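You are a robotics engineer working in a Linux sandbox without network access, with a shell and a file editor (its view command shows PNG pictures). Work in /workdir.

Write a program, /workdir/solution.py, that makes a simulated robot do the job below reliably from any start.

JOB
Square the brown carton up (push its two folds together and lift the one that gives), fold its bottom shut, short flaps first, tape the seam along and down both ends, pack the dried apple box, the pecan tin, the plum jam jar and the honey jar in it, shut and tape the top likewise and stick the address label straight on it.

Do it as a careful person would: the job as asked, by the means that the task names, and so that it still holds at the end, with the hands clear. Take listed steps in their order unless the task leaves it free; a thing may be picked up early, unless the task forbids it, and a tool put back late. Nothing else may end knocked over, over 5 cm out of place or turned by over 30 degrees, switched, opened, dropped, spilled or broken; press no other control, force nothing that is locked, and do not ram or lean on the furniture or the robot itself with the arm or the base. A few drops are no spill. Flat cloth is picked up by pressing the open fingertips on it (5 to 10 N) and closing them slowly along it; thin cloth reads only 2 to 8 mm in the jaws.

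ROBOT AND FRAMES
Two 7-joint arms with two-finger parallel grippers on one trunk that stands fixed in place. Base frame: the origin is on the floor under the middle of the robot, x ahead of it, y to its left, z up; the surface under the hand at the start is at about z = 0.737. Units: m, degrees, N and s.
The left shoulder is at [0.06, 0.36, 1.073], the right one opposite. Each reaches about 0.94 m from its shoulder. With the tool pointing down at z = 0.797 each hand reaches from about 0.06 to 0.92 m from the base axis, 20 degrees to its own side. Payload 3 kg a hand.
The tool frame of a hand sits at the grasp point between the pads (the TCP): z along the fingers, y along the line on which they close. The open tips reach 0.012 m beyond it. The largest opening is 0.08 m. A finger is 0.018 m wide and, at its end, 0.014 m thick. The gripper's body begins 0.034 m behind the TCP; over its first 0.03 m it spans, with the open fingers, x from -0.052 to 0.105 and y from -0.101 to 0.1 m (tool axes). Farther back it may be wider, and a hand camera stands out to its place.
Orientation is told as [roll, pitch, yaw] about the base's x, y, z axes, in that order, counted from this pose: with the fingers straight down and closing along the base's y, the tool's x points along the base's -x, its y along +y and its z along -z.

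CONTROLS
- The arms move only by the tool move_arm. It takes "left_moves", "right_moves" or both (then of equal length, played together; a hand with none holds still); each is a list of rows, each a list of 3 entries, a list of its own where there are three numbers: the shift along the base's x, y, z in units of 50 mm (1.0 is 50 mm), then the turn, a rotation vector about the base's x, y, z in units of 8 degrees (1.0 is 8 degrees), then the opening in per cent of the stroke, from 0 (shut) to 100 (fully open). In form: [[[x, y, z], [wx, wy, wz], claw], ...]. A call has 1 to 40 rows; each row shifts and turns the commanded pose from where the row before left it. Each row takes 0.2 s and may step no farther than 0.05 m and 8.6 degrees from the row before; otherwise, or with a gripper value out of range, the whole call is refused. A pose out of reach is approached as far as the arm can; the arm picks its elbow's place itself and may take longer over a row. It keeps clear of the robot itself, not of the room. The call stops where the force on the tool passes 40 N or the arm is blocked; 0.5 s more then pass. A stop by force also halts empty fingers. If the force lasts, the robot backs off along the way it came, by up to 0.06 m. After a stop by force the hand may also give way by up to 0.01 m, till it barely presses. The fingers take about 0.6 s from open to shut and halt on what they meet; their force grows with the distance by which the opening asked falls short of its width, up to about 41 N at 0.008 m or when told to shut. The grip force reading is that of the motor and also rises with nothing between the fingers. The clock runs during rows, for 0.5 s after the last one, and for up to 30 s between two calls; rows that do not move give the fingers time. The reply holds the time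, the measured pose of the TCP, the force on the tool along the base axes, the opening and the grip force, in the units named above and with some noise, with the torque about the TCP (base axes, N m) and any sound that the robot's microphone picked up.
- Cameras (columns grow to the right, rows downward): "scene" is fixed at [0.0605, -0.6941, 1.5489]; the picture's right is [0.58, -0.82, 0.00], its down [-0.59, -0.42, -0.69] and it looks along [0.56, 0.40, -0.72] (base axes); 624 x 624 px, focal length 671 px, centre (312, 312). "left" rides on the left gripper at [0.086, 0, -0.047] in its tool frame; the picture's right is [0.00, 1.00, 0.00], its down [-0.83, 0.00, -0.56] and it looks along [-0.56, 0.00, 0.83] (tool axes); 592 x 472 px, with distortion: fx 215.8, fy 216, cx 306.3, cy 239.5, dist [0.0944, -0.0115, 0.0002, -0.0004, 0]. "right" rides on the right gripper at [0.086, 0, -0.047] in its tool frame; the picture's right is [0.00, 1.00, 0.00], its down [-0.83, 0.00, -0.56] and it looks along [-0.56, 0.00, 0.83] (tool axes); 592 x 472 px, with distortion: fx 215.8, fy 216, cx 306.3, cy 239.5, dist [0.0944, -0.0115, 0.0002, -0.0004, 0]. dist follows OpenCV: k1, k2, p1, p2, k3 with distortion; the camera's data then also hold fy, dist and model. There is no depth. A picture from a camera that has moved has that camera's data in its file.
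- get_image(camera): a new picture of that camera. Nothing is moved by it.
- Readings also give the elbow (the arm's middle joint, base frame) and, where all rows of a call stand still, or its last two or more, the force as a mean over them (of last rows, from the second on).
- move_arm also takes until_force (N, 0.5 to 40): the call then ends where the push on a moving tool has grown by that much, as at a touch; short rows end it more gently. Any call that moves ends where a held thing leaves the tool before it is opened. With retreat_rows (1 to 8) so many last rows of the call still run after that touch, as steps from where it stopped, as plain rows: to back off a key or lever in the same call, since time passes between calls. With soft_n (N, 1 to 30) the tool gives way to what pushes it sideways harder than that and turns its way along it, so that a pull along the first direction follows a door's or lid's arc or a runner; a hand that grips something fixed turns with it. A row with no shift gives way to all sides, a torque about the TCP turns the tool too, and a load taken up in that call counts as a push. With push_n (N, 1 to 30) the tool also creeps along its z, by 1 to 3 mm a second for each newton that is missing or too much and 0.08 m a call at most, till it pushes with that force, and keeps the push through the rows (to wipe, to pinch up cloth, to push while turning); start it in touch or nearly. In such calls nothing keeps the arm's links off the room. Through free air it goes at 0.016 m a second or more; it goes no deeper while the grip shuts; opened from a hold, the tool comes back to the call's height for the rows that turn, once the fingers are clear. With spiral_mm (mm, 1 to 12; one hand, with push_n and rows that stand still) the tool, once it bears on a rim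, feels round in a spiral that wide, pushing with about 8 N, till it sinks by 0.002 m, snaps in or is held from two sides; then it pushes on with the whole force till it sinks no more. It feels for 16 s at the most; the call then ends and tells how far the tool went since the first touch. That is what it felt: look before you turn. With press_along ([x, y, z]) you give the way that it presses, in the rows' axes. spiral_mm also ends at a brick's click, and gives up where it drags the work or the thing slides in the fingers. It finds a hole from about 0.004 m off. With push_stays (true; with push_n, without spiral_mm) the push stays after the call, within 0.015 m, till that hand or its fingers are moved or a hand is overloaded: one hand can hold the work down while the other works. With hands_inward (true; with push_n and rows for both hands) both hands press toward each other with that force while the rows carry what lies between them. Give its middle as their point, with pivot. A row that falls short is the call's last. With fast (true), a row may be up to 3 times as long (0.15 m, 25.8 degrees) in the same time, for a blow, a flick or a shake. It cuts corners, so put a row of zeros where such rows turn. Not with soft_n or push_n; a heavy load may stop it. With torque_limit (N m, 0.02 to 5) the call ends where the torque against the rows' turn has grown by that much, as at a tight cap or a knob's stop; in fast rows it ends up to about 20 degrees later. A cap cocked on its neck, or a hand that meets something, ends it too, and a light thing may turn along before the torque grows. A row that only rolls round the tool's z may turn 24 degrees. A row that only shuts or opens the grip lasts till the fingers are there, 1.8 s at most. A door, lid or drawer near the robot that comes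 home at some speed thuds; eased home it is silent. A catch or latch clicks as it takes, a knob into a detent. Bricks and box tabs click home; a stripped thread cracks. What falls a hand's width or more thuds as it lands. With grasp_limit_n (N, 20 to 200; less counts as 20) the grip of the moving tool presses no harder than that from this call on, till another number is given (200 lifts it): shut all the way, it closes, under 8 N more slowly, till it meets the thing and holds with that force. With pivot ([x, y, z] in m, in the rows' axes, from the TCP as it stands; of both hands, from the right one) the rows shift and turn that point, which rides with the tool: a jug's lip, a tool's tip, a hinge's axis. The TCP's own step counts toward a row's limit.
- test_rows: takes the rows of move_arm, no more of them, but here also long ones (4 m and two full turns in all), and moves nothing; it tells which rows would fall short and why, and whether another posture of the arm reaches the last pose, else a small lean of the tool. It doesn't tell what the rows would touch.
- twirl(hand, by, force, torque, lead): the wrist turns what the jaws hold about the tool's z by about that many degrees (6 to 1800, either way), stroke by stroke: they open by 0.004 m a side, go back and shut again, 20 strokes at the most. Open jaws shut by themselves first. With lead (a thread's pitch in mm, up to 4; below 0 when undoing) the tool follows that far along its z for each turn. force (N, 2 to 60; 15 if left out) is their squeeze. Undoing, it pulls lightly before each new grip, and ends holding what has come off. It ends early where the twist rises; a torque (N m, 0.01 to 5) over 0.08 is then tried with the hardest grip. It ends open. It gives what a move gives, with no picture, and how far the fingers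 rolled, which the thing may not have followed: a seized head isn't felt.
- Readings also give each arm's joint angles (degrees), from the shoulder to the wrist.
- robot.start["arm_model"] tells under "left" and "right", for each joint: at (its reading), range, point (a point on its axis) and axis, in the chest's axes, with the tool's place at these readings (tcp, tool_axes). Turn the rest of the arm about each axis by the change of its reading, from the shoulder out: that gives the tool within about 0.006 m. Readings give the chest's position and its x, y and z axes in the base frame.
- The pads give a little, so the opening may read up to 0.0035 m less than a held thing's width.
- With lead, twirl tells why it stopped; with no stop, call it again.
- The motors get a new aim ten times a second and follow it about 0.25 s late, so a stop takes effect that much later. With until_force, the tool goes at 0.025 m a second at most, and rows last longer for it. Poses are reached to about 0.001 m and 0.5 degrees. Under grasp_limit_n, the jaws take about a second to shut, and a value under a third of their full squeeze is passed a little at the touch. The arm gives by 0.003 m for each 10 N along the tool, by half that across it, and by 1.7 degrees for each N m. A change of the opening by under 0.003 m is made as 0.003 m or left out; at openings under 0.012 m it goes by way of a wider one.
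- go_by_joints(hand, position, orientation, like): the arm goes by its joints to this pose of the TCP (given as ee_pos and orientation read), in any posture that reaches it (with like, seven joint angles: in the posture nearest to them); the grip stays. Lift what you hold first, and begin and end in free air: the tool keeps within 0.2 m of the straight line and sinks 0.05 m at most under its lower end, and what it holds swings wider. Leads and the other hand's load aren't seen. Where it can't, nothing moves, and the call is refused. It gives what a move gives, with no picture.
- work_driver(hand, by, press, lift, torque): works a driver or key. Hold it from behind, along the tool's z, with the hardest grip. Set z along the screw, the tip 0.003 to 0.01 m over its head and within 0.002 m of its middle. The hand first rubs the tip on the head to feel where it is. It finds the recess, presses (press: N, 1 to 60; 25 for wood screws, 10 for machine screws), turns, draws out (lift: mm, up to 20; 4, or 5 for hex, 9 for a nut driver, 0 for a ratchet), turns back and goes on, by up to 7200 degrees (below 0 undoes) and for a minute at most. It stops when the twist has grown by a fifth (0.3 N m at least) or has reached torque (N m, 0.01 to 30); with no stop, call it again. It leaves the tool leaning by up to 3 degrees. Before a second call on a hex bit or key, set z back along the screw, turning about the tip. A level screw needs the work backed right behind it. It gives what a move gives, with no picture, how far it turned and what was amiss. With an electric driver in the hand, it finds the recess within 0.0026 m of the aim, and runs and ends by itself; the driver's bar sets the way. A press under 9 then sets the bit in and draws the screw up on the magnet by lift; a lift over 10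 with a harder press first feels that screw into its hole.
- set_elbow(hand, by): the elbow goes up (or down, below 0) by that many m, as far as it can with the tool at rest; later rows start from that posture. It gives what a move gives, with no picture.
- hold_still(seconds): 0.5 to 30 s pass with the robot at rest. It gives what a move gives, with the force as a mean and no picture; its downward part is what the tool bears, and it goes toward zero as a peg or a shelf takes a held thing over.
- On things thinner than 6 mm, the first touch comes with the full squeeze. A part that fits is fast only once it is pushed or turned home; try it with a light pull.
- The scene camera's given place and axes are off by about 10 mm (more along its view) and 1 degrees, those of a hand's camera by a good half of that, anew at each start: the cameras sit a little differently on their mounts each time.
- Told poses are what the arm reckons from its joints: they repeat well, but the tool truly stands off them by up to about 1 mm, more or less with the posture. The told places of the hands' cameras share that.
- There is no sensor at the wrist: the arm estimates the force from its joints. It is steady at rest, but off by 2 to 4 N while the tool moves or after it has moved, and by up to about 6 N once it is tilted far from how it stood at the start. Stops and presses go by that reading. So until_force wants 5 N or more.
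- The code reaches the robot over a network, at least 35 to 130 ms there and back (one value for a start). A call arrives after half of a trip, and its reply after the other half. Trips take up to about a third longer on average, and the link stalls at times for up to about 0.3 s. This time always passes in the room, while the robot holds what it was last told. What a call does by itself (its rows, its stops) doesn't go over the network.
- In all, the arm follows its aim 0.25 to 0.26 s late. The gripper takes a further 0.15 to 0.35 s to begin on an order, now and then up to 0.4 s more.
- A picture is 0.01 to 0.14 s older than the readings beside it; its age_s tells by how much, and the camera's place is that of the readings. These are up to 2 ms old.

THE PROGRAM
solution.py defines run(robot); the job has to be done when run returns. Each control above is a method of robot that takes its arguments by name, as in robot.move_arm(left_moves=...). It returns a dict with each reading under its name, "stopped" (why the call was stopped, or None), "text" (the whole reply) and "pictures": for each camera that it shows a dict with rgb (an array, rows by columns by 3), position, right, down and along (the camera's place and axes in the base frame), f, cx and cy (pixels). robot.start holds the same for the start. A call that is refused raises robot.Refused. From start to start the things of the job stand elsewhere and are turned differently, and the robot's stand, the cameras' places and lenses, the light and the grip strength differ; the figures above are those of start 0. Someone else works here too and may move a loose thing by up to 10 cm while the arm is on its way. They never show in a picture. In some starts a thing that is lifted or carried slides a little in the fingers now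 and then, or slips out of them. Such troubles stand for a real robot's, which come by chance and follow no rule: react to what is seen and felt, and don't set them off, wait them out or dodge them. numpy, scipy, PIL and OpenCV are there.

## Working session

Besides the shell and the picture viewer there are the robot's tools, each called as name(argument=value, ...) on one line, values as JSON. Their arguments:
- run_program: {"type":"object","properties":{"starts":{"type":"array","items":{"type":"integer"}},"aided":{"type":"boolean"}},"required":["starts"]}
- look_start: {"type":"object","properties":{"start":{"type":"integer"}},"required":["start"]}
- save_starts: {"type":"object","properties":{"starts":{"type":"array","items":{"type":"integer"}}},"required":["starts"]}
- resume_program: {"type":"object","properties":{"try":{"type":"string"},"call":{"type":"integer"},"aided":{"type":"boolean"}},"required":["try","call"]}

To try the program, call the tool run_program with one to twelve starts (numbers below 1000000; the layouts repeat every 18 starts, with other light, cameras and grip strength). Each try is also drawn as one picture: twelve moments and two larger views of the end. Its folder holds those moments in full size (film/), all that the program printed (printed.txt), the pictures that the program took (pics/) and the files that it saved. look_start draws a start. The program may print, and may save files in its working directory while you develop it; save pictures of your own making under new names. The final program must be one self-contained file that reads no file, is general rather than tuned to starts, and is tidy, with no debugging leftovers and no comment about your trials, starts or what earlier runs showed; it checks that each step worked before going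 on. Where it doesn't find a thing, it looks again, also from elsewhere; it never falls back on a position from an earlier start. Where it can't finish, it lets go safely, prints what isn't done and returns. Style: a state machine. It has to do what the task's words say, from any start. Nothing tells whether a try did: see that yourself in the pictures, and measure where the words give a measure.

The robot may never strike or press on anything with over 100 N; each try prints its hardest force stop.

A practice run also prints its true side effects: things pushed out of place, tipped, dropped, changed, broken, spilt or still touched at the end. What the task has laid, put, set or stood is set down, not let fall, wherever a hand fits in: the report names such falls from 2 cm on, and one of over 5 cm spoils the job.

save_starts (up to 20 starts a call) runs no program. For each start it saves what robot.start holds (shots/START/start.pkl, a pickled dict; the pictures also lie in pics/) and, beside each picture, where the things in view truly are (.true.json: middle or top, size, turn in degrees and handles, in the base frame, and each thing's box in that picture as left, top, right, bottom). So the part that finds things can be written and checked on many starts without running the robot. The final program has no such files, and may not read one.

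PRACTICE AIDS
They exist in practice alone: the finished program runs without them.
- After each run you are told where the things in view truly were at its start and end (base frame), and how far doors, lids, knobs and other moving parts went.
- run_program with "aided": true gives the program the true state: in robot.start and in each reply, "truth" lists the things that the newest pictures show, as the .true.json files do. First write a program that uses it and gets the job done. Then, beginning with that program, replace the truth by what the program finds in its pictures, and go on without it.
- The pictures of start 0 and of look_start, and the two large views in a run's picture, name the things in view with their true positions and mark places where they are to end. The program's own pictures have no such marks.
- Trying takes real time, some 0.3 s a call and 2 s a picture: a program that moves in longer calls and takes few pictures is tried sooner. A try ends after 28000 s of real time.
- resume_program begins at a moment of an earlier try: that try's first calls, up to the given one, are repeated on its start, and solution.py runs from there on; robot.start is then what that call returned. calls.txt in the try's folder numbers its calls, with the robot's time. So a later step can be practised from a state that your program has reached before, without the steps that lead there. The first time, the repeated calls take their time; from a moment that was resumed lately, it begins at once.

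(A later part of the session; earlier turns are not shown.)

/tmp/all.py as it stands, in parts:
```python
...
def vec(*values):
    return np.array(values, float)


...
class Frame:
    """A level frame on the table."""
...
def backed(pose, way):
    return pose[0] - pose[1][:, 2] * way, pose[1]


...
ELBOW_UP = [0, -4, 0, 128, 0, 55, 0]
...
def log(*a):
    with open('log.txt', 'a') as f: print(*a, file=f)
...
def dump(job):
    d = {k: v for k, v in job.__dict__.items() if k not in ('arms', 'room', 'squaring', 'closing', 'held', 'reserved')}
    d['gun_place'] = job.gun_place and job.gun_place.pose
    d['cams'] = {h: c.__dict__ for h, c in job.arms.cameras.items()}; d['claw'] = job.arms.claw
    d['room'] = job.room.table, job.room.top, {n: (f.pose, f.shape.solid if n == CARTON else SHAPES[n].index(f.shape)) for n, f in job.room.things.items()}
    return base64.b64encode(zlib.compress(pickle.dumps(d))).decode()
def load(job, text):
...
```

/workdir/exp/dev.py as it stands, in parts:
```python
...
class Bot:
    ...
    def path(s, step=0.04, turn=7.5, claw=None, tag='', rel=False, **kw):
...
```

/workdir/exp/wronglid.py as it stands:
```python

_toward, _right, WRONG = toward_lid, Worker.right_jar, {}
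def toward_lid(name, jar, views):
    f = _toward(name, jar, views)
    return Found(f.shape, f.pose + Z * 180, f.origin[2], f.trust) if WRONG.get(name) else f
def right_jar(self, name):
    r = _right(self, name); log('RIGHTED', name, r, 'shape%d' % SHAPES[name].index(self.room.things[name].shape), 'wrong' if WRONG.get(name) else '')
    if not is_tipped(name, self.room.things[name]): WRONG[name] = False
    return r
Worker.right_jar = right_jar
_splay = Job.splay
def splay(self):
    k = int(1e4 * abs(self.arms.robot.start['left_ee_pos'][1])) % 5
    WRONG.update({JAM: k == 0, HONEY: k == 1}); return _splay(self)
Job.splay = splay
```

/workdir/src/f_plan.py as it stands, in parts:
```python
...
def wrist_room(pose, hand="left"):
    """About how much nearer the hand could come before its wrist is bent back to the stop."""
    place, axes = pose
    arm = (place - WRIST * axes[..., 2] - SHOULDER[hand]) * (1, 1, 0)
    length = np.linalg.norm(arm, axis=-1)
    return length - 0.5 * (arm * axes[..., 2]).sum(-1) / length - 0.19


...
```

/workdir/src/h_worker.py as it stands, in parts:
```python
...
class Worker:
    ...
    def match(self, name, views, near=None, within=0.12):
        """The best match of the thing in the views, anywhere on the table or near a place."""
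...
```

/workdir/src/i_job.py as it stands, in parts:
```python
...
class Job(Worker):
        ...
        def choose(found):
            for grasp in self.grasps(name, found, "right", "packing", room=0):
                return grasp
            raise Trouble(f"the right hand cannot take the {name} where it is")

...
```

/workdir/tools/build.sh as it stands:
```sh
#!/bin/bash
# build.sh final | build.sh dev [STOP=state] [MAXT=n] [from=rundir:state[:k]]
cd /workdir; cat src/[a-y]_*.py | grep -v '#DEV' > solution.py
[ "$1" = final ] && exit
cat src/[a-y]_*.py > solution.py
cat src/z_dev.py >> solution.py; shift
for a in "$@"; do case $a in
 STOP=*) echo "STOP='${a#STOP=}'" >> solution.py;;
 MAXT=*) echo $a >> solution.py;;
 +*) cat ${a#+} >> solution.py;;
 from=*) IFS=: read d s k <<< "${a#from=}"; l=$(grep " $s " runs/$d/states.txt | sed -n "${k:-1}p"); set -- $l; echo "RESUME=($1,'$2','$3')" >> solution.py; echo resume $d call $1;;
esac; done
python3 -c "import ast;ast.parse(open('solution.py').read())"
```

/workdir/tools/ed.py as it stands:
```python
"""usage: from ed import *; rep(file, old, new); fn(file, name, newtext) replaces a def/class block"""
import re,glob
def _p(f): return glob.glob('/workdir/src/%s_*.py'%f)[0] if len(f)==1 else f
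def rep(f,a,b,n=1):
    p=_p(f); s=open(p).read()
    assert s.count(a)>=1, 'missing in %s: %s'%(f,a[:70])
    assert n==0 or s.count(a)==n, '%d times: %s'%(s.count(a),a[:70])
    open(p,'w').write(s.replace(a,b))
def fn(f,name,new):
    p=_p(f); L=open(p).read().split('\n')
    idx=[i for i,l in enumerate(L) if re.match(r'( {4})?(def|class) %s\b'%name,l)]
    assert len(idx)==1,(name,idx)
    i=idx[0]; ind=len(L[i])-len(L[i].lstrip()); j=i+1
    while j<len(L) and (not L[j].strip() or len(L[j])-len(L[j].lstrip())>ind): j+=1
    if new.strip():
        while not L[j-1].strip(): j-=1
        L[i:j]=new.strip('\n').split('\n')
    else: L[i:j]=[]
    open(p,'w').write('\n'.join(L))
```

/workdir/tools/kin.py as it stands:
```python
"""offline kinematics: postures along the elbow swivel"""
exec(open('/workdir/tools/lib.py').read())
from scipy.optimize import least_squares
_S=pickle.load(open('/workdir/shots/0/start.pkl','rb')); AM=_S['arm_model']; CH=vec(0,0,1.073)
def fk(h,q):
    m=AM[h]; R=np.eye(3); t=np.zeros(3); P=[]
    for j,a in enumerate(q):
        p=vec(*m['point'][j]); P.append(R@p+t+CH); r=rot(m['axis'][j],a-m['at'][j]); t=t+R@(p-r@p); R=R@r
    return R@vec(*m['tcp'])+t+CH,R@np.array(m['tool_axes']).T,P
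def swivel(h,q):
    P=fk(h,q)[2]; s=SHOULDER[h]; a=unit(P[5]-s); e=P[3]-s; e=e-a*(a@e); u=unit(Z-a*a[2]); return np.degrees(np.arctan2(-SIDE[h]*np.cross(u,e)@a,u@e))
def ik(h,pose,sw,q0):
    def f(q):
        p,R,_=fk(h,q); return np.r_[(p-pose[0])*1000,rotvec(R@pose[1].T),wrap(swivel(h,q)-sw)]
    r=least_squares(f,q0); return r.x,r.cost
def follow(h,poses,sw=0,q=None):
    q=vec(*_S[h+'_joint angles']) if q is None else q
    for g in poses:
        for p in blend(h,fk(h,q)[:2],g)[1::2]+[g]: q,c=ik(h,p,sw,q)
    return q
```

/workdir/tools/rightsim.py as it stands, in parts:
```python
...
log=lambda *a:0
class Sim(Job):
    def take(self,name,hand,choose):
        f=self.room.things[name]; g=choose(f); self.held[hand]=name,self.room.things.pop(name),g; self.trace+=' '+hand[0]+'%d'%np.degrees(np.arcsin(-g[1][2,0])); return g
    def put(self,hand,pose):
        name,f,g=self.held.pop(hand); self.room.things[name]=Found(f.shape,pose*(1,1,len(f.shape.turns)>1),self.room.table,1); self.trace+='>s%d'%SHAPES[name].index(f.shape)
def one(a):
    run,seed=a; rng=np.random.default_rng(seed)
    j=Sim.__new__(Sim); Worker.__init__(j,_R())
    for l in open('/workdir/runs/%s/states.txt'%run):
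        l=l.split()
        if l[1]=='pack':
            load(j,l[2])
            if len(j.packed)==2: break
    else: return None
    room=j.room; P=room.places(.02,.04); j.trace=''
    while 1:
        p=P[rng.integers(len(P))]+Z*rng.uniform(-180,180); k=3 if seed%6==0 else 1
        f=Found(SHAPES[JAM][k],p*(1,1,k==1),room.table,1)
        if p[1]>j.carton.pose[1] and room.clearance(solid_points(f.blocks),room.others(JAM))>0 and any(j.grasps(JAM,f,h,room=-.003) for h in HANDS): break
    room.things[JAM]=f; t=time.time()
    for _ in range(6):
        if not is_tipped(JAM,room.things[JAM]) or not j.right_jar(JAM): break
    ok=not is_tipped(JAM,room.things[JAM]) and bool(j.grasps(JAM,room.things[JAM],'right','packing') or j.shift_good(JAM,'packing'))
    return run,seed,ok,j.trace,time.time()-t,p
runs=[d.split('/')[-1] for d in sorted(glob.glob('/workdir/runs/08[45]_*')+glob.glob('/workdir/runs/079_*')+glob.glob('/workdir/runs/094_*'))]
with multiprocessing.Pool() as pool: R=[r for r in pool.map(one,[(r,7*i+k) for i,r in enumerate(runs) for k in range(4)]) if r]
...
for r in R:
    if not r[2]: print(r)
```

```bash
cd /workdir && python3 - <<'EOF'
s=open('tools/rightsim.py').read()
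if 'POSES' not in s:
    s=s.replace("class Sim(Job):","POSES=[]\nclass Sim(Job):")
    s=s.replace("g=choose(f); self.held","g=choose(f); POSES.append((hand,f(g)[0])); self.held")
    s=s.replace("name,f,g=self.held.pop(hand);","name,f,g=self.held.pop(hand); POSES.append((hand,Frame(pose,self.room.table)(g)[0]));")
    s=s.replace("run,seed=a;","run,seed=a; POSES.clear();")
    s=s.replace("time.time()-t,p\n","time.time()-t,p,list(POSES)\n")
    s=s.replace("if not r[2]: print(r)","if not r[2]: print(r[:6])\npickle.dump([r[6] for r in R],open('/tmp/rposes.pkl','wb'))")
    open('tools/rightsim.py','w').write(s)
EOF
python3 tools/rightsim.py; cat > tools/rightkin.py <<'EOF'
exec(open('/workdir/tools/kin.py').read())
import multiprocessing
R=pickle.load(open('/tmp/rposes.pkl','rb'))
pairs=[(r[i][0],r[i][1],r[i+1][1]) for r in R for i in range(0,len(r),2)][::2]
def one(a):
    h,g,p=a; q=follow(h,[g],0,vec(*ELBOW_UP)); q2=follow(h,[backed(p,.05)],0,q); q3=follow(h,[p],0,q2)
    return [np.r_[x,1000*wrist_room(y,h),np.degrees(np.arccos(-y[1][2,2])),h=='left'] for x,y in((q,g),(q3,p))]
with multiprocessing.Pool() as pool: A=np.array(pool.map(one,pairs)).reshape(-1,10)
lo,hi=np.array(AM['left']['range']).T; print(lo,hi); print(len(A),A.min(0),A.max(0))
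for a in A[((A[:,:7]<lo+4)|(A[:,:7]>hi-4)).any(1)]: print(np.round(a))
EOF
time python3 tools/rightkin.py
```

```text
140 of 140 max time 4
[('ll', 69), ('l', 53), ('rl', 7), ('lll', 4), ('rlll', 3), ('llll', 3), ('r', 1)]
[-164.  -99. -164.    6. -164.  -33. -209.] [164.  99. 164. 174. 164. 179. 119.]
242 [  -9.43   25.19   -0.16   28.89 -126.91  -76.03 -381.87  -14.62    0.      0.  ] [ 77.24  90.46   0.1  139.14 267.03  94.37 240.65 875.54  52.     1.  ]
[ 30.  31.  -0. 126. -98.  14. 124.  96.  28.   1.]
[ 24.  29.  -0. 130. -68.  29. 135. 260.  28.   1.]
[  -7.   54.   -0.  113. -104.  -54.  197.  237.   52.    1.]
[ 33.  28.  -0. 133. -94.  19. 136. 115.  28.   1.]
[  43.   54.   -0.  112.   93.  -52. -197.  172.   52.    1.]
[  52.   50.   -0.  123.   57.  -48. -187.  -15.   52.    1.]
[  28.   37.   -0.  112.  -28.   52. -211.  562.   28.    1.]
[ 14.  55.  -0. 106. -85. -48. 204. 127.  52.   1.]
[ 44.  29.  -0. 129. -65.  30. 133. 272.  28.   1.]
[  63.   54.   -0.  111.   75.  -47. -198.   72.   52.    1.]
[  56.   88.    0.   29.  129.  -70. -236.  632.   52.    1.]
[ 25.  40.  -0. 111. -60.  29. 116. 308.  28.   1.]
[  16.   28.   -0.  131. -110.   12.  133.   45.   28.    1.]
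[  69.   56.   -0.  105.   85.  -48. -204.  123.   52.    1.]
[  8.  65.  -0.  83. -96. -47. 222. 185.  52.   1.]
[  77.   56.   -0.  108.   98.  -52. -200.  205.   52.    1.]
[  51.   66.   -0.   81.  119.  -63. -217.  384.   52.    1.]
[  45.   89.   -0.   29.  127.  -74. -240.  526.   52.    1.]
[  55.   56.   -0.  107.   69.  -44. -200.   56.   52.    1.]
[  42.   64.   -0.   88.  108.  -56. -215.  284.   52.    1.]
[  42.   62.   -0.   92.   50.  -31. -206.   41.   52.    1.]
[  19.   29.   -0.  130. -123.   10.  140.   14.   28.    1.]
[ 28.  36.  -0. 114. -61.  35. 125. 335.  32.   1.]
[  67.   58.   -0.  100.  102.  -53. -207.  234.   52.    1.]
[ 47.  33.  -0. 123. -60.  32. 131. 312.  28.   1.]
[  16.   90.   -0.   29. -127.  -76.  241.  491.   52.    1.]
[  44.   57.   -0.  104.  114.  -58. -203.  323.   52.    1.]
[  28.   31.   -0.  132.  267.   49. -382.  189.   52.    1.]
[   4.   36.   -0.  119. -113.    6.  124.   63.   28.    1.]
[  42.   48.   -0.  131.   68.  -52. -181.   13.   52.    1.]
real	0m18.262s
user	0m35.173s
sys	0m0.077s
```

```bash
cd /workdir && grep -n "wrist_room" src/*.py | cut -c1-150 && tools/build.sh dev MAXT=8 +exp/tip2.py +exp/wronglid.py
```

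```text
src/f_plan.py:123:def wrist_room(pose, hand="left"):
src/f_plan.py:168:    return Sweep(poses, points, feet, [(wrist_room, [fold_stop(46, 0.04, 112, 0.06)])])
src/h_worker.py:254:            points, spare = np.vstack([points, forearm_points(hand, pose)]), min(spare, wrist_room(pose, hand) + 0.03)
```

run_program(starts=[1218,1220,1222,1223,1224,1225], aided=true)

```text
start 1218: the program ran to its end; ended at 1459 s after 704 calls; force stops 0; side effects: none; picture: runs/097_start1218/film.png
truly, at the start (base frame, m): brown carton middle [0.66, -0.108, 0.739], turned -106.0 degrees; dried apple box middle [0.57, 0.244, 0.754], turned -69.0 degrees; brown carton inside top [0.617, -0.095, 0.826], turned -106.0 degrees; pecan tin middle [0.696, 0.29, 0.752], turned 52.0 degrees; plum jam jar middle [0.684, 0.108, 0.766], turned -157.0 degrees; honey jar middle [0.526, 0.099, 0.766], turned -76.0 degrees; address label middle [0.852, 0.122, 0.812], turned -62.0 degrees; brown carton back bottom flap middle [0.523, -0.245, 0.749], turned to 0.0 degrees (shut 90.0, open 0.0); brown carton right bottom flap middle [0.517, -0.28, 0.742], turned to -0.0 degrees (shut 90.0, open 0.0); brown carton back wall middle [0.613, -0.271, 0.749], turned to 178.0 degrees (shut 90.0, open 0.0); brown carton right wall middle [0.603, -0.305, 0.742], turned to 2.0 degrees (shut 90.0, open 0.0); brown carton front bottom flap middle [0.569, -0.082, 0.739], turned to 0.0 degrees (shut 90.0, open 0.0); brown carton left bottom flap middle [0.583, -0.049, 0.746], turned to 0.0 degrees (shut 90.0, open 0.0); brown carton back top flap middle [0.703, -0.297, 0.749], turned to 0.0 degrees (shut 90.0, open 0.0); brown carton right top flap middle [0.69, -0.329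, 0.742], turned to -0.0 degrees (shut 90.0, open 0.0); brown carton left wall middle [0.669, -0.074, 0.746], turned to 2.0 degrees (shut 90.0, open 0.0)
truly, at the end (base frame, m): brown carton middle [0.6, -0.298, 0.79], turned 176.0 degrees; address label middle [0.608, -0.169, 0.842], turned -93.0 degrees
truly, parts that move: brown carton back bottom flap turns from 90 (shut) to 0 (open) degrees: 0 at the start, 0 to 90.3 on the way, 90 at the end; brown carton right bottom flap turns from 90 (shut) to 0 (open) degrees: -0 at the start, -0 to 145 on the way, 89.7 at the end; brown carton back wall turns from 90 (shut) to 0 (open) degrees: 178 at the start, 45 to 178 on the way, 92.1 at the end; brown carton right wall turns from 90 (shut) to 0 (open) degrees: 2 at the start, 2 to 135 on the way, 87.9 at the end; brown carton front bottom flap turns from 90 (shut) to 0 (open) degrees: 0 at the start, -0.3 to 90.3 on the way, 90 at the end; brown carton left bottom flap turns from 90 (shut) to 0 (open) degrees: 0 at the start, 0 to 145.5 on the way, 89.7 at the end; brown carton back top flap turns from 90 (shut) to 0 (open) degrees: 0 at the start, -6.1 to 90.3 on the way, 90.2 at the end; brown carton right top flap turns from 90 (shut) to 0 (open) degrees: -0 at the start, -0.1 to 133.8 on the way, 90 at the end
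The carton is packed, taped and labelled.

start 1220: the program ran to its end; ended at 1456 s after 688 calls; force stops 0; side effects: none; picture: runs/097_start1220/film.png
truly, at the start (base frame, m): brown carton middle [0.48, -0.347, 0.737], turned -83.0 degrees; dried apple box middle [0.462, 0.089, 0.753], turned -113.0 degrees; brown carton inside top [0.436, -0.353, 0.824], turned -83.0 degrees; pecan tin middle [0.577, -0.002, 0.751], turned 118.0 degrees; plum jam jar middle [0.489, -0.14, 0.764], turned -73.0 degrees; honey jar middle [0.435, -0.057, 0.764], turned -179.0 degrees; address label middle [0.701, -0.041, 0.811], turned -99.0 degrees; label feeder middle [0.727, -0.045, 0.773], turned -99.0 degrees; brown carton left wall middle [0.476, -0.312, 0.744], turned to 2.0 degrees (shut 90.0, open 0.0); brown carton left bottom flap middle [0.386, -0.323, 0.744], turned to 0.0 degrees (shut 90.0, open 0.0); brown carton front bottom flap middle [0.387, -0.358, 0.737], turned to 0.0 degrees (shut 90.0, open 0.0); brown carton left top flap middle [0.565, -0.301, 0.744], turned to 0.0 degrees (shut 90.0, open 0.0); brown carton front top flap middle [0.573, -0.336, 0.737], turned to 0.0 degrees (shut 90.0, open 0.0); brown carton back wall middle [0.5, -0.516, 0.747], turned to 178.0 degrees (shut 90.0, open 0.0); brown carton back bottom flap middle [0.407, -0.527, 0.747], turned to 0.0 degrees (shut 90.0, open 0.0); brown carton back top flap middle [0.594, -0.504, 0.747], turned to 0.0 degrees (shut 90.0, open 0.0)
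truly, at the end (base frame, m): brown carton middle [0.538, -0.318, 0.788], turned -169.0 degrees; address label middle [0.526, -0.188, 0.84], turned -80.0 degrees; red tape gun middle [0.59, -0.705, 0.765], turned 0.0 degrees
truly, parts that move: brown carton left wall turns from 90 (shut) to 0 (open) degrees: 2 at the start, 2 to 135 on the way, 87.8 at the end; brown carton left bottom flap turns from 90 (shut) to 0 (open) degrees: 0 at the start, 0 to 146.8 on the way, 89.7 at the end; brown carton front bottom flap turns from 90 (shut) to 0 (open) degrees: 0 at the start, -0.3 to 90.3 on the way, 90 at the end; brown carton left top flap turns from 90 (shut) to 0 (open) degrees: 0 at the start, -0.8 to 132.3 on the way, 90 at the end; brown carton front top flap turns from 90 (shut) to 0 (open) degrees: 0 at the start, -86.1 to 90.3 on the way, 90.2 at the end; brown carton back wall turns from 90 (shut) to 0 (open) degrees: 178 at the start, 45 to 178 on the way, 92.2 at the end; brown carton back bottom flap turns from 90 (shut) to 0 (open) degrees: 0 at the start, 0 to 90.3 on the way, 90 at the end; brown carton back top flap turns from 90 (shut) to 0 (open) degrees: 0 at the start, -5.6 to 90.3 on the way, 90.2 at the end
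The carton is packed, taped and labelled.

start 1222: the program ran to its end; ended at 1273 s after 624 calls; force stops 0; side effects: none; picture: runs/097_start1222/film.png
truly, at the start (base frame, m): brown carton middle [0.607, -0.217, 0.75], turned -70.0 degrees; dried apple box middle [0.575, 0.148, 0.765], turned 30.0 degrees; brown carton inside top [0.565, -0.233, 0.836], turned -70.0 degrees; pecan tin middle [0.703, 0.102, 0.763], turned 88.0 degrees; plum jam jar middle [0.614, 0.01, 0.776], turned -107.0 degrees; honey jar middle [0.524, 0.019, 0.776], turned 70.0 degrees; address label middle [0.843, 0.006, 0.823], turned -93.0 degrees; brown carton left bottom flap middle [0.51, -0.215, 0.757], turned to 0.0 degrees (shut 90.0, open 0.0); brown carton front bottom flap middle [0.518, -0.25, 0.75], turned to 0.0 degrees (shut 90.0, open 0.0); brown carton left wall middle [0.594, -0.184, 0.757], turned to 2.0 degrees (shut 90.0, open 0.0); brown carton back bottom flap middle [0.577, -0.409, 0.76], turned to 0.0 degrees (shut 90.0, open 0.0); brown carton back wall middle [0.665, -0.377, 0.76], turned to 178.0 degrees (shut 90.0, open 0.0); brown carton left top flap middle [0.679, -0.153, 0.757], turned to 0.0 degrees (shut 90.0, open 0.0); brown carton right bottom flap middle [0.593, -0.441, 0.753], turned to -0.0 degrees (shut 90.0, open 0.0); brown carton front top flap middle [0.695, -0.185, 0.75], turned to 0.0 degrees (shut 90.0, open 0.0); brown carton back top flap middle [0.753, -0.344, 0.76], turned to 0.0 degrees (shut 90.0, open 0.0)
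truly, at the end (base frame, m): brown carton middle [0.592, -0.256, 0.8], turned -178.0 degrees; address label middle [0.595, -0.124, 0.853], turned -88.0 degrees; red tape gun middle [0.615, -0.615, 0.777], turned 17.0 degrees
truly, parts that move: brown carton left bottom flap turns from 90 (shut) to 0 (open) degrees: 0 at the start, 0 to 146.5 on the way, 89.7 at the end; brown carton front bottom flap turns from 90 (shut) to 0 (open) degrees: 0 at the start, 0 to 90.3 on the way, 90 at the end; brown carton left wall turns from 90 (shut) to 0 (open) degrees: 2 at the start, 2 to 135 on the way, 87.7 at the end; brown carton back bottom flap turns from 90 (shut) to 0 (open) degrees: 0 at the start, 0 to 90.3 on the way, 90 at the end; brown carton back wall turns from 90 (shut) to 0 (open) degrees: 178 at the start, 45 to 178 on the way, 92.2 at the end; brown carton left top flap turns from 90 (shut) to 0 (open) degrees: 0 at the start, -0.5 to 132.3 on the way, 90 at the end; brown carton right bottom flap turns from 90 (shut) to 0 (open) degrees: -0 at the start, -0 to 144.4 on the way, 89.7 at the end; brown carton front top flap turns from 90 (shut) to 0 (open) degrees: 0 at the start, -86.1 to 90.3 on the way, 90.2 at the end
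The carton is packed, taped and labelled.

start 1223: the program ran to its end; ended at 1306 s after 636 calls; force stops 0; side effects: none; picture: runs/097_start1223/film.png
truly, at the start (base frame, m): brown carton middle [0.495, -0.173, 0.734], turned -94.0 degrees; dried apple box middle [0.4, 0.125, 0.749], turned -91.0 degrees; brown carton inside top [0.451, -0.17, 0.821], turned -94.0 degrees; pecan tin middle [0.503, 0.151, 0.747], turned -2.0 degrees; plum jam jar middle [0.503, 0.234, 0.761], turned -37.0 degrees; honey jar middle [0.397, 0.006, 0.761], turned 71.0 degrees; address label middle [0.616, 0.051, 0.807], turned -90.0 degrees; brown carton front top flap middle [0.589, -0.179, 0.734], turned to 0.0 degrees (shut 90.0, open 0.0); brown carton left top flap middle [0.587, -0.144, 0.741], turned to 0.0 degrees (shut 90.0, open 0.0); brown carton left wall middle [0.497, -0.138, 0.741], turned to 2.0 degrees (shut 90.0, open 0.0); brown carton back top flap middle [0.578, -0.349, 0.744], turned to 0.0 degrees (shut 90.0, open 0.0); brown carton back wall middle [0.484, -0.342, 0.744], turned to 178.0 degrees (shut 90.0, open 0.0); brown carton right top flap middle [0.571, -0.383, 0.737], turned to -0.0 degrees (shut 90.0, open 0.0); brown carton right wall middle [0.482, -0.378, 0.737], turned to 2.0 degrees (shut 90.0, open 0.0); brown carton front bottom flap middle [0.401, -0.167, 0.734], turned to 0.0 degrees (shut 90.0, open 0.0); brown carton left bottom flap middle [0.408, -0.132, 0.741], turned to 0.0 degrees (shut 90.0, open 0.0)
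truly, at the end (base frame, m): brown carton middle [0.529, -0.336, 0.785], turned -172.0 degrees; address label middle [0.508, -0.208, 0.837], turned -82.0 degrees; red tape gun middle [0.549, -0.615, 0.761], turned 22.0 degrees; strainer hopper middle [0.613, 0.565, 0.768], turned -91.0 degrees
truly, parts that move: brown carton front top flap turns from 90 (shut) to 0 (open) degrees: 0 at the start, -86 to 90.3 on the way, 90.2 at the end; brown carton left top flap turns from 90 (shut) to 0 (open) degrees: 0 at the start, -0.6 to 134.8 on the way, 90 at the end; brown carton left wall turns from 90 (shut) to 0 (open) degrees: 2 at the start, 2 to 135 on the way, 87.7 at the end; brown carton back top flap turns from 90 (shut) to 0 (open) degrees: 0 at the start, -5.4 to 90.3 on the way, 90.2 at the end; brown carton back wall turns from 90 (shut) to 0 (open) degrees: 178 at the start, 45 to 178 on the way, 92.3 at the end; brown carton right top flap turns from 90 (shut) to 0 (open) degrees: -0 at the start, -0.3 to 132.8 on the way, 90 at the end; brown carton right wall turns from 90 (shut) to 0 (open) degrees: 2 at the start, 2 to 135 on the way, 87.7 at the end; brown carton front bottom flap turns from 90 (shut) to 0 (open) degrees: 0 at the start, 0 to 90.3 on the way, 90 at the end
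The honey jar could not be stood up and is packed as it lies.
The carton is packed, taped and labelled.

start 1224: the program ran to its end; ended at 1471 s after 682 calls; force stops 0; side effects: none; picture: runs/097_start1224/film.png
truly, at the start (base frame, m): brown carton middle [0.626, -0.223, 0.744], turned -100.0 degrees; dried apple box middle [0.572, 0.027, 0.759], turned -103.0 degrees; brown carton inside top [0.582, -0.215, 0.831], turned -100.0 degrees; pecan tin middle [0.679, 0.162, 0.757], turned -87.0 degrees; plum jam jar middle [0.661, 0.063, 0.771], turned 106.0 degrees; honey jar middle [0.492, 0.071, 0.771], turned 81.0 degrees; address label middle [0.788, 0.063, 0.818], turned -72.0 degrees; brown carton back bottom flap middle [0.503, -0.374, 0.754], turned to 0.0 degrees (shut 90.0, open 0.0); brown carton front bottom flap middle [0.533, -0.207, 0.744], turned to 0.0 degrees (shut 90.0, open 0.0); brown carton left bottom flap middle [0.543, -0.173, 0.751], turned to 0.0 degrees (shut 90.0, open 0.0); brown carton right bottom flap middle [0.501, -0.409, 0.747], turned to -0.0 degrees (shut 90.0, open 0.0); brown carton back wall middle [0.596, -0.39, 0.754], turned to 178.0 degrees (shut 90.0, open 0.0); brown carton left wall middle [0.632, -0.189, 0.751], turned to 2.0 degrees (shut 90.0, open 0.0); brown carton right wall middle [0.59, -0.425, 0.747], turned to 2.0 degrees (shut 90.0, open 0.0); label feeder middle [0.812, 0.071, 0.78], turned -72.0 degrees; brown carton back top flap middle [0.688, -0.407, 0.754], turned to 0.0 degrees (shut 90.0, open 0.0)
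truly, at the end (base frame, m): brown carton middle [0.579, -0.275, 0.795], turned -173.0 degrees; address label middle [0.567, -0.145, 0.847], turned -83.0 degrees; red tape gun middle [0.585, -0.609, 0.771], turned -16.0 degrees
truly, parts that move: brown carton back bottom flap turns from 90 (shut) to 0 (open) degrees: 0 at the start, 0 to 90.3 on the way, 90 at the end; brown carton front bottom flap turns from 90 (shut) to 0 (open) degrees: 0 at the start, -0.1 to 90.3 on the way, 90 at the end; brown carton left bottom flap turns from 90 (shut) to 0 (open) degrees: 0 at the start, 0 to 144.5 on the way, 89.7 at the end; brown carton right bottom flap turns from 90 (shut) to 0 (open) degrees: -0 at the start, -0 to 145.8 on the way, 89.7 at the end; brown carton back wall turns from 90 (shut) to 0 (open) degrees: 178 at the start, 45 to 178 on the way, 92.3 at the end; brown carton left wall turns from 90 (shut) to 0 (open) degrees: 2 at the start, 2 to 135 on the way, 87.7 at the end; brown carton right wall turns from 90 (shut) to 0 (open) degrees: 2 at the start, 2 to 135 on the way, 87.7 at the end; brown carton back top flap turns from 90 (shut) to 0 (open) degrees: 0 at the start, -5.2 to 90.3 on the way, 90.2 at the end
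The carton is packed, taped and labelled.

start 1225: the program ran to its end; ended at 1308 s after 617 calls; force stops 0; side effects: none; picture: runs/097_start1225/film.png
truly, at the start (base frame, m): brown carton middle [0.588, -0.268, 0.743], turned -81.0 degrees; dried apple box middle [0.553, 0.027, 0.758], turned -87.0 degrees; brown carton inside top [0.544, -0.275, 0.83], turned -81.0 degrees; pecan tin middle [0.668, 0.029, 0.756], turned -162.0 degrees; plum jam jar middle [0.579, -0.08, 0.77], turned 87.0 degrees; honey jar middle [0.465, -0.135, 0.77], turned -51.0 degrees; address label middle [0.849, -0.068, 0.816], turned -77.0 degrees; brown carton back bottom flap middle [0.521, -0.45, 0.753], turned to 0.0 degrees (shut 90.0, open 0.0); brown carton back wall middle [0.614, -0.436, 0.753], turned to 178.0 degrees (shut 90.0, open 0.0); brown carton front bottom flap middle [0.495, -0.282, 0.743], turned to 0.0 degrees (shut 90.0, open 0.0); brown carton left bottom flap middle [0.493, -0.247, 0.75], turned to 0.0 degrees (shut 90.0, open 0.0); brown carton left wall middle [0.582, -0.233, 0.75], turned to 2.0 degrees (shut 90.0, open 0.0); brown carton back top flap middle [0.706, -0.422, 0.753], turned to 0.0 degrees (shut 90.0, open 0.0); label feeder middle [0.874, -0.062, 0.779], turned -77.0 degrees; brown carton front top flap middle [0.68, -0.254, 0.743], turned to 0.0 degrees (shut 90.0, open 0.0); brown carton left top flap middle [0.671, -0.22, 0.75], turned to 0.0 degrees (shut 90.0, open 0.0)
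truly, at the end (base frame, m): brown carton middle [0.584, -0.354, 0.794], turned 177.0 degrees; address label middle [0.591, -0.224, 0.846], turned -93.0 degrees
truly, parts that move: brown carton back bottom flap turns from 90 (shut) to 0 (open) degrees: 0 at the start, 0 to 90.3 on the way, 90 at the end; brown carton back wall turns from 90 (shut) to 0 (open) degrees: 178 at the start, 45 to 178 on the way, 92.3 at the end; brown carton front bottom flap turns from 90 (shut) to 0 (open) degrees: 0 at the start, -0.2 to 90.3 on the way, 90 at the end; brown carton left bottom flap turns from 90 (shut) to 0 (open) degrees: 0 at the start, 0 to 145.7 on the way, 89.7 at the end; brown carton left wall turns from 90 (shut) to 0 (open) degrees: 2 at the start, 2 to 135 on the way, 87.7 at the end; brown carton back top flap turns from 90 (shut) to 0 (open) degrees: 0 at the start, -5.5 to 90.3 on the way, 90.2 at the end; brown carton front top flap turns from 90 (shut) to 0 (open) degrees: 0 at the start, -85.5 to 90.3 on the way, 90.2 at the end; brown carton left top flap turns from 90 (shut) to 0 (open) degrees: 0 at the start, -0.7 to 133.8 on the way, 90 at the end
The carton is packed, taped and labelled.
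```

```bash
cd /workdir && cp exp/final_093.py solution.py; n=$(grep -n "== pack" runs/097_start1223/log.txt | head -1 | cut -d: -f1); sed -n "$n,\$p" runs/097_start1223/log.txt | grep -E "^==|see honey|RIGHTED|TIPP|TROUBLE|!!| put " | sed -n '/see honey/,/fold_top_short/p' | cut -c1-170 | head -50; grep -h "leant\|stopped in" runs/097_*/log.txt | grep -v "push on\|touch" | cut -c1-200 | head
```

```text
   see honey jar 0.480,0.261,360.432 trust 0.86 shape1 err 0,1 0.0 tilt90
   see honey jar 0.480,0.260,361.106 trust 0.74 shape1 err -0,0 0.0 tilt90
#399 put L 478,258,774 F0,0,-2 w50 ftf-49 c543,-328,785 y-171 t90  
#401 put L 452,231,832 F0,0,-0 w71 ftf-49 c543,-328,785 y-171 t90  
RIGHTED honey jar True shape0 wrong
== pack @401 t861 real916
   see honey jar 0.471,0.256,-0.003 trust 0.88 shape3 err -0,1 0.0 tilt180
   see honey jar 0.470,0.254,0.906 trust 0.73 shape3 err -1,-1 0.0 tilt180
#418 put L 478,257,771 F2,-1,-1 w50 ftf-49 c543,-328,785 y-171 t90  
#420 put L 438,219,813 F2,-0,-0 w71 ftf-49 c543,-328,785 y-171 t90  
RIGHTED honey jar True shape1 
== pack @420 t898 real952
   see honey jar 0.475,0.261,0.168 trust 0.65 shape0 err -0,5 0.0 tilt90
   see honey jar 0.473,0.256,44.987 trust 0.75 shape1 err -2,0 0.0 tilt90
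   see honey jar 0.474,0.257,45.089 trust 0.73 shape2 err -1,1 0.0 tilt90
== check_packed @441 t944 real999
   see honey jar 0.536,-0.276,278.685 trust 0.76 shape2 err 1,-5 0.0 tilt90
== fold_top_short @443 t946 real1002
#23 feel_table R 800,-260,750 F0,0,2 w20 e15 lw2  !! stopped in row 9 (right hand): the force on the tool changed by as much as was asked; the commanded pose now lies on the row's line, as far along a
#228 lay_tape R 722,-208,1132 F4,-0,-2 w22 e11 lw87 c615,-288,874 y-3 t90 !! stopped in row 6 (right hand): the force on the tool changed by as much as was asked; the commanded pose now lies on the ro
#611 lay_tape R 705,-218,1048 F3,1,-2 w22 e11  c602,-298,790 y176 t90 !! stopped in row 6 (right hand): the force on the tool changed by as much as was asked; the commanded pose now lies on the row's 
#23 feel_table R 661,-400,748 F-1,1,1 w20 e12 lw2  !! stopped in row 13 (right hand): the force on the tool changed by as much as was asked; the commanded pose now lies on the row's line, as far along
#218 lay_tape R 641,-203,1130 F-4,5,3 w22 M-0.3,0.1,-0.7 e10 lw87 c556,-307,872 y11 t90 !! stopped in row 8 (right hand): the force on the tool changed by as much as was asked; the commanded pose now 
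#595 lay_tape R 623,-216,1047 F-6,4,4 w22 M-0.5,0.2,-0.8 e10  c543,-317,788 y-170 t90 !! stopped in row 7 (right hand): the force on the tool changed by as much as was asked; the commanded pose now li
#22 feel_table R 801,-220,760 F0,-1,0 w20 e14 lw2  !! stopped in row 12 (right hand): the force on the tool changed by as much as was asked; the commanded pose now lies on the row's line, as far along
#205 lay_tape R 712,-160,1146 F-4,4,2 w22 e11 lw87 c614,-247,884 y3 t90 !! stopped in row 6 (right hand): the force on the tool changed by as much as was asked; the commanded pose now lies on the row'
#531 lay_tape R 691,-166,1060 F-3,5,0 w22 M0.0,0.5,0.0 e12  c597,-256,800 y-178 t90 !! stopped in row 6 (right hand): the force on the tool changed by as much as was asked; the commanded pose now lies
#22 feel_table R 660,-260,745 F0,0,1 w20 e12 lw2  !! stopped in row 13 (right hand): the force on the tool changed by as much as was asked; the commanded pose now lies on the row's line, as far along 
```

```bash
cd /workdir && python3 - <<'EOF'
import glob,re,numpy as np,collections
D=collections.defaultdict(list)
for f in glob.glob('runs/08[345]_*/log.txt')+glob.glob('runs/09[4-7]_*/log.txt')+glob.glob('runs/079_*/log.txt'):
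    last='';state=''
    for l in open(f):
        if l.startswith('=='): state=l.split()[1]
        if l.startswith('#') and ' pic ' not in l: last=l.split()[1]
        m=re.match(r'   see (plum jam|honey) jar \S+ trust (\S+) shape(\d) err (\S+),(\S+) \S+ (tilt\d+)?',l)
        if m and state=='pack' and float(m[2])>.62:
            t=int(m[6][4:]) if m[6] else 0
            D[last,m[1],'true '+('up' if t<30 else 'lying' if t<150 else 'down'),'seen '+{'0':'up','3':'down'}.get(m[3],'lying')].append(float(m[2]))
for k,v in sorted(D.items()): print(k,len(v),np.percentile(v,[0,5,50,100]).round(2))
EOF
```

```text
('>hover', 'honey', 'true down', 'seen down') 12 [0.73 0.74 0.8  0.86]
('>hover', 'honey', 'true down', 'seen up') 5 [0.67 0.67 0.7  0.75]
('>hover', 'honey', 'true lying', 'seen lying') 88 [0.63 0.65 0.76 0.87]
('>hover', 'honey', 'true up', 'seen up') 27 [0.64 0.73 0.93 0.99]
('>hover', 'plum jam', 'true down', 'seen down') 7 [0.66 0.66 0.75 0.78]
('>hover', 'plum jam', 'true lying', 'seen lying') 111 [0.63 0.64 0.69 0.85]
('>hover', 'plum jam', 'true up', 'seen up') 41 [0.74 0.77 0.87 0.99]
('>look', 'honey', 'true down', 'seen down') 25 [0.8  0.82 0.85 0.88]
('>look', 'honey', 'true lying', 'seen lying') 100 [0.64 0.82 0.87 0.88]
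('>look', 'honey', 'true lying', 'seen up') 1 [0.65 0.65 0.65 0.65]
('>look', 'honey', 'true up', 'seen up') 41 [0.69 0.95 1.   1.  ]
('>look', 'plum jam', 'true down', 'seen down') 7 [0.76 0.76 0.78 0.84]
('>look', 'plum jam', 'true lying', 'seen lying') 134 [0.67 0.7  0.84 0.88]
('>look', 'plum jam', 'true up', 'seen up') 50 [0.64 0.83 0.92 0.98]
('>take', 'honey', 'true lying', 'seen lying') 1 [0.66 0.66 0.66 0.66]
('>take', 'honey', 'true up', 'seen up') 13 [0.79 0.81 0.83 1.  ]
('>take', 'plum jam', 'true up', 'seen up') 12 [0.79 0.81 0.89 0.94]
```

```bash
cd /workdir && python3 - <<'EOF'
import sys; sys.path.insert(0,'/workdir/tools')
from ed import *
rep('i','could not be stood up and is packed as it lies.','is not upright and is packed as it lies.')
EOF
tools/build.sh final && cp solution.py exp/final_098.py && rm -rf exp/src_098 && cp -r src exp/src_098
wc -l solution.py; python3 -m pyflakes solution.py 2>&1 | head; grep -n -i -E "DEV|log\(|truth|open\(|pickle|trial|earlier|start [0-9]|run [0-9]" solution.py; awk 'length>125' solution.py | wc -l; sed -n 1,30p solution.py; python3 - <<'EOF'
import ast,re
s=open('/workdir/solution.py').read(); t=ast.parse(s)
names=[n.name for n in ast.walk(t) if isinstance(n,(ast.FunctionDef,ast.ClassDef))]+[x.id for n in t.body if isinstance(n,ast.Assign) for g in n.targets for x in ast.walk(g) if isinstance(x,ast.Name)]
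print('unused:',[n for n in set(names) if len(re.findall(r'\b'+n+r'\b',s))<2 and not n.startswith('__')])
EOF
```

```text
2283 solution.py
python3.13: No module named pyflakes
156:    level = np.log(rgb + 4.0)
3
"""Erect, pack, tape and label a brown carton with two arms.

The job is a state machine (class Job). Things are found with the two hand cameras
by fitting simple solid models to their outlines; the cameras' mounts are first
calibrated on the flat carton. Units: metres, degrees, newtons.
"""
import contextlib
import itertools

import cv2
import numpy as np
from scipy.spatial.transform import Rotation

# --------------------------------------------------------------------------- geometry

X, Y, Z = np.eye(3)
DOWN = np.diag([-1.0, 1.0, -1.0])
HANDS = ("left", "right")
SIDE = {"left": 1, "right": -1}


def vec(*values):
    return np.array(values, float)


def unit(v):
    return np.asarray(v, float) / np.linalg.norm(v)


def norm(v):
unused: []
```

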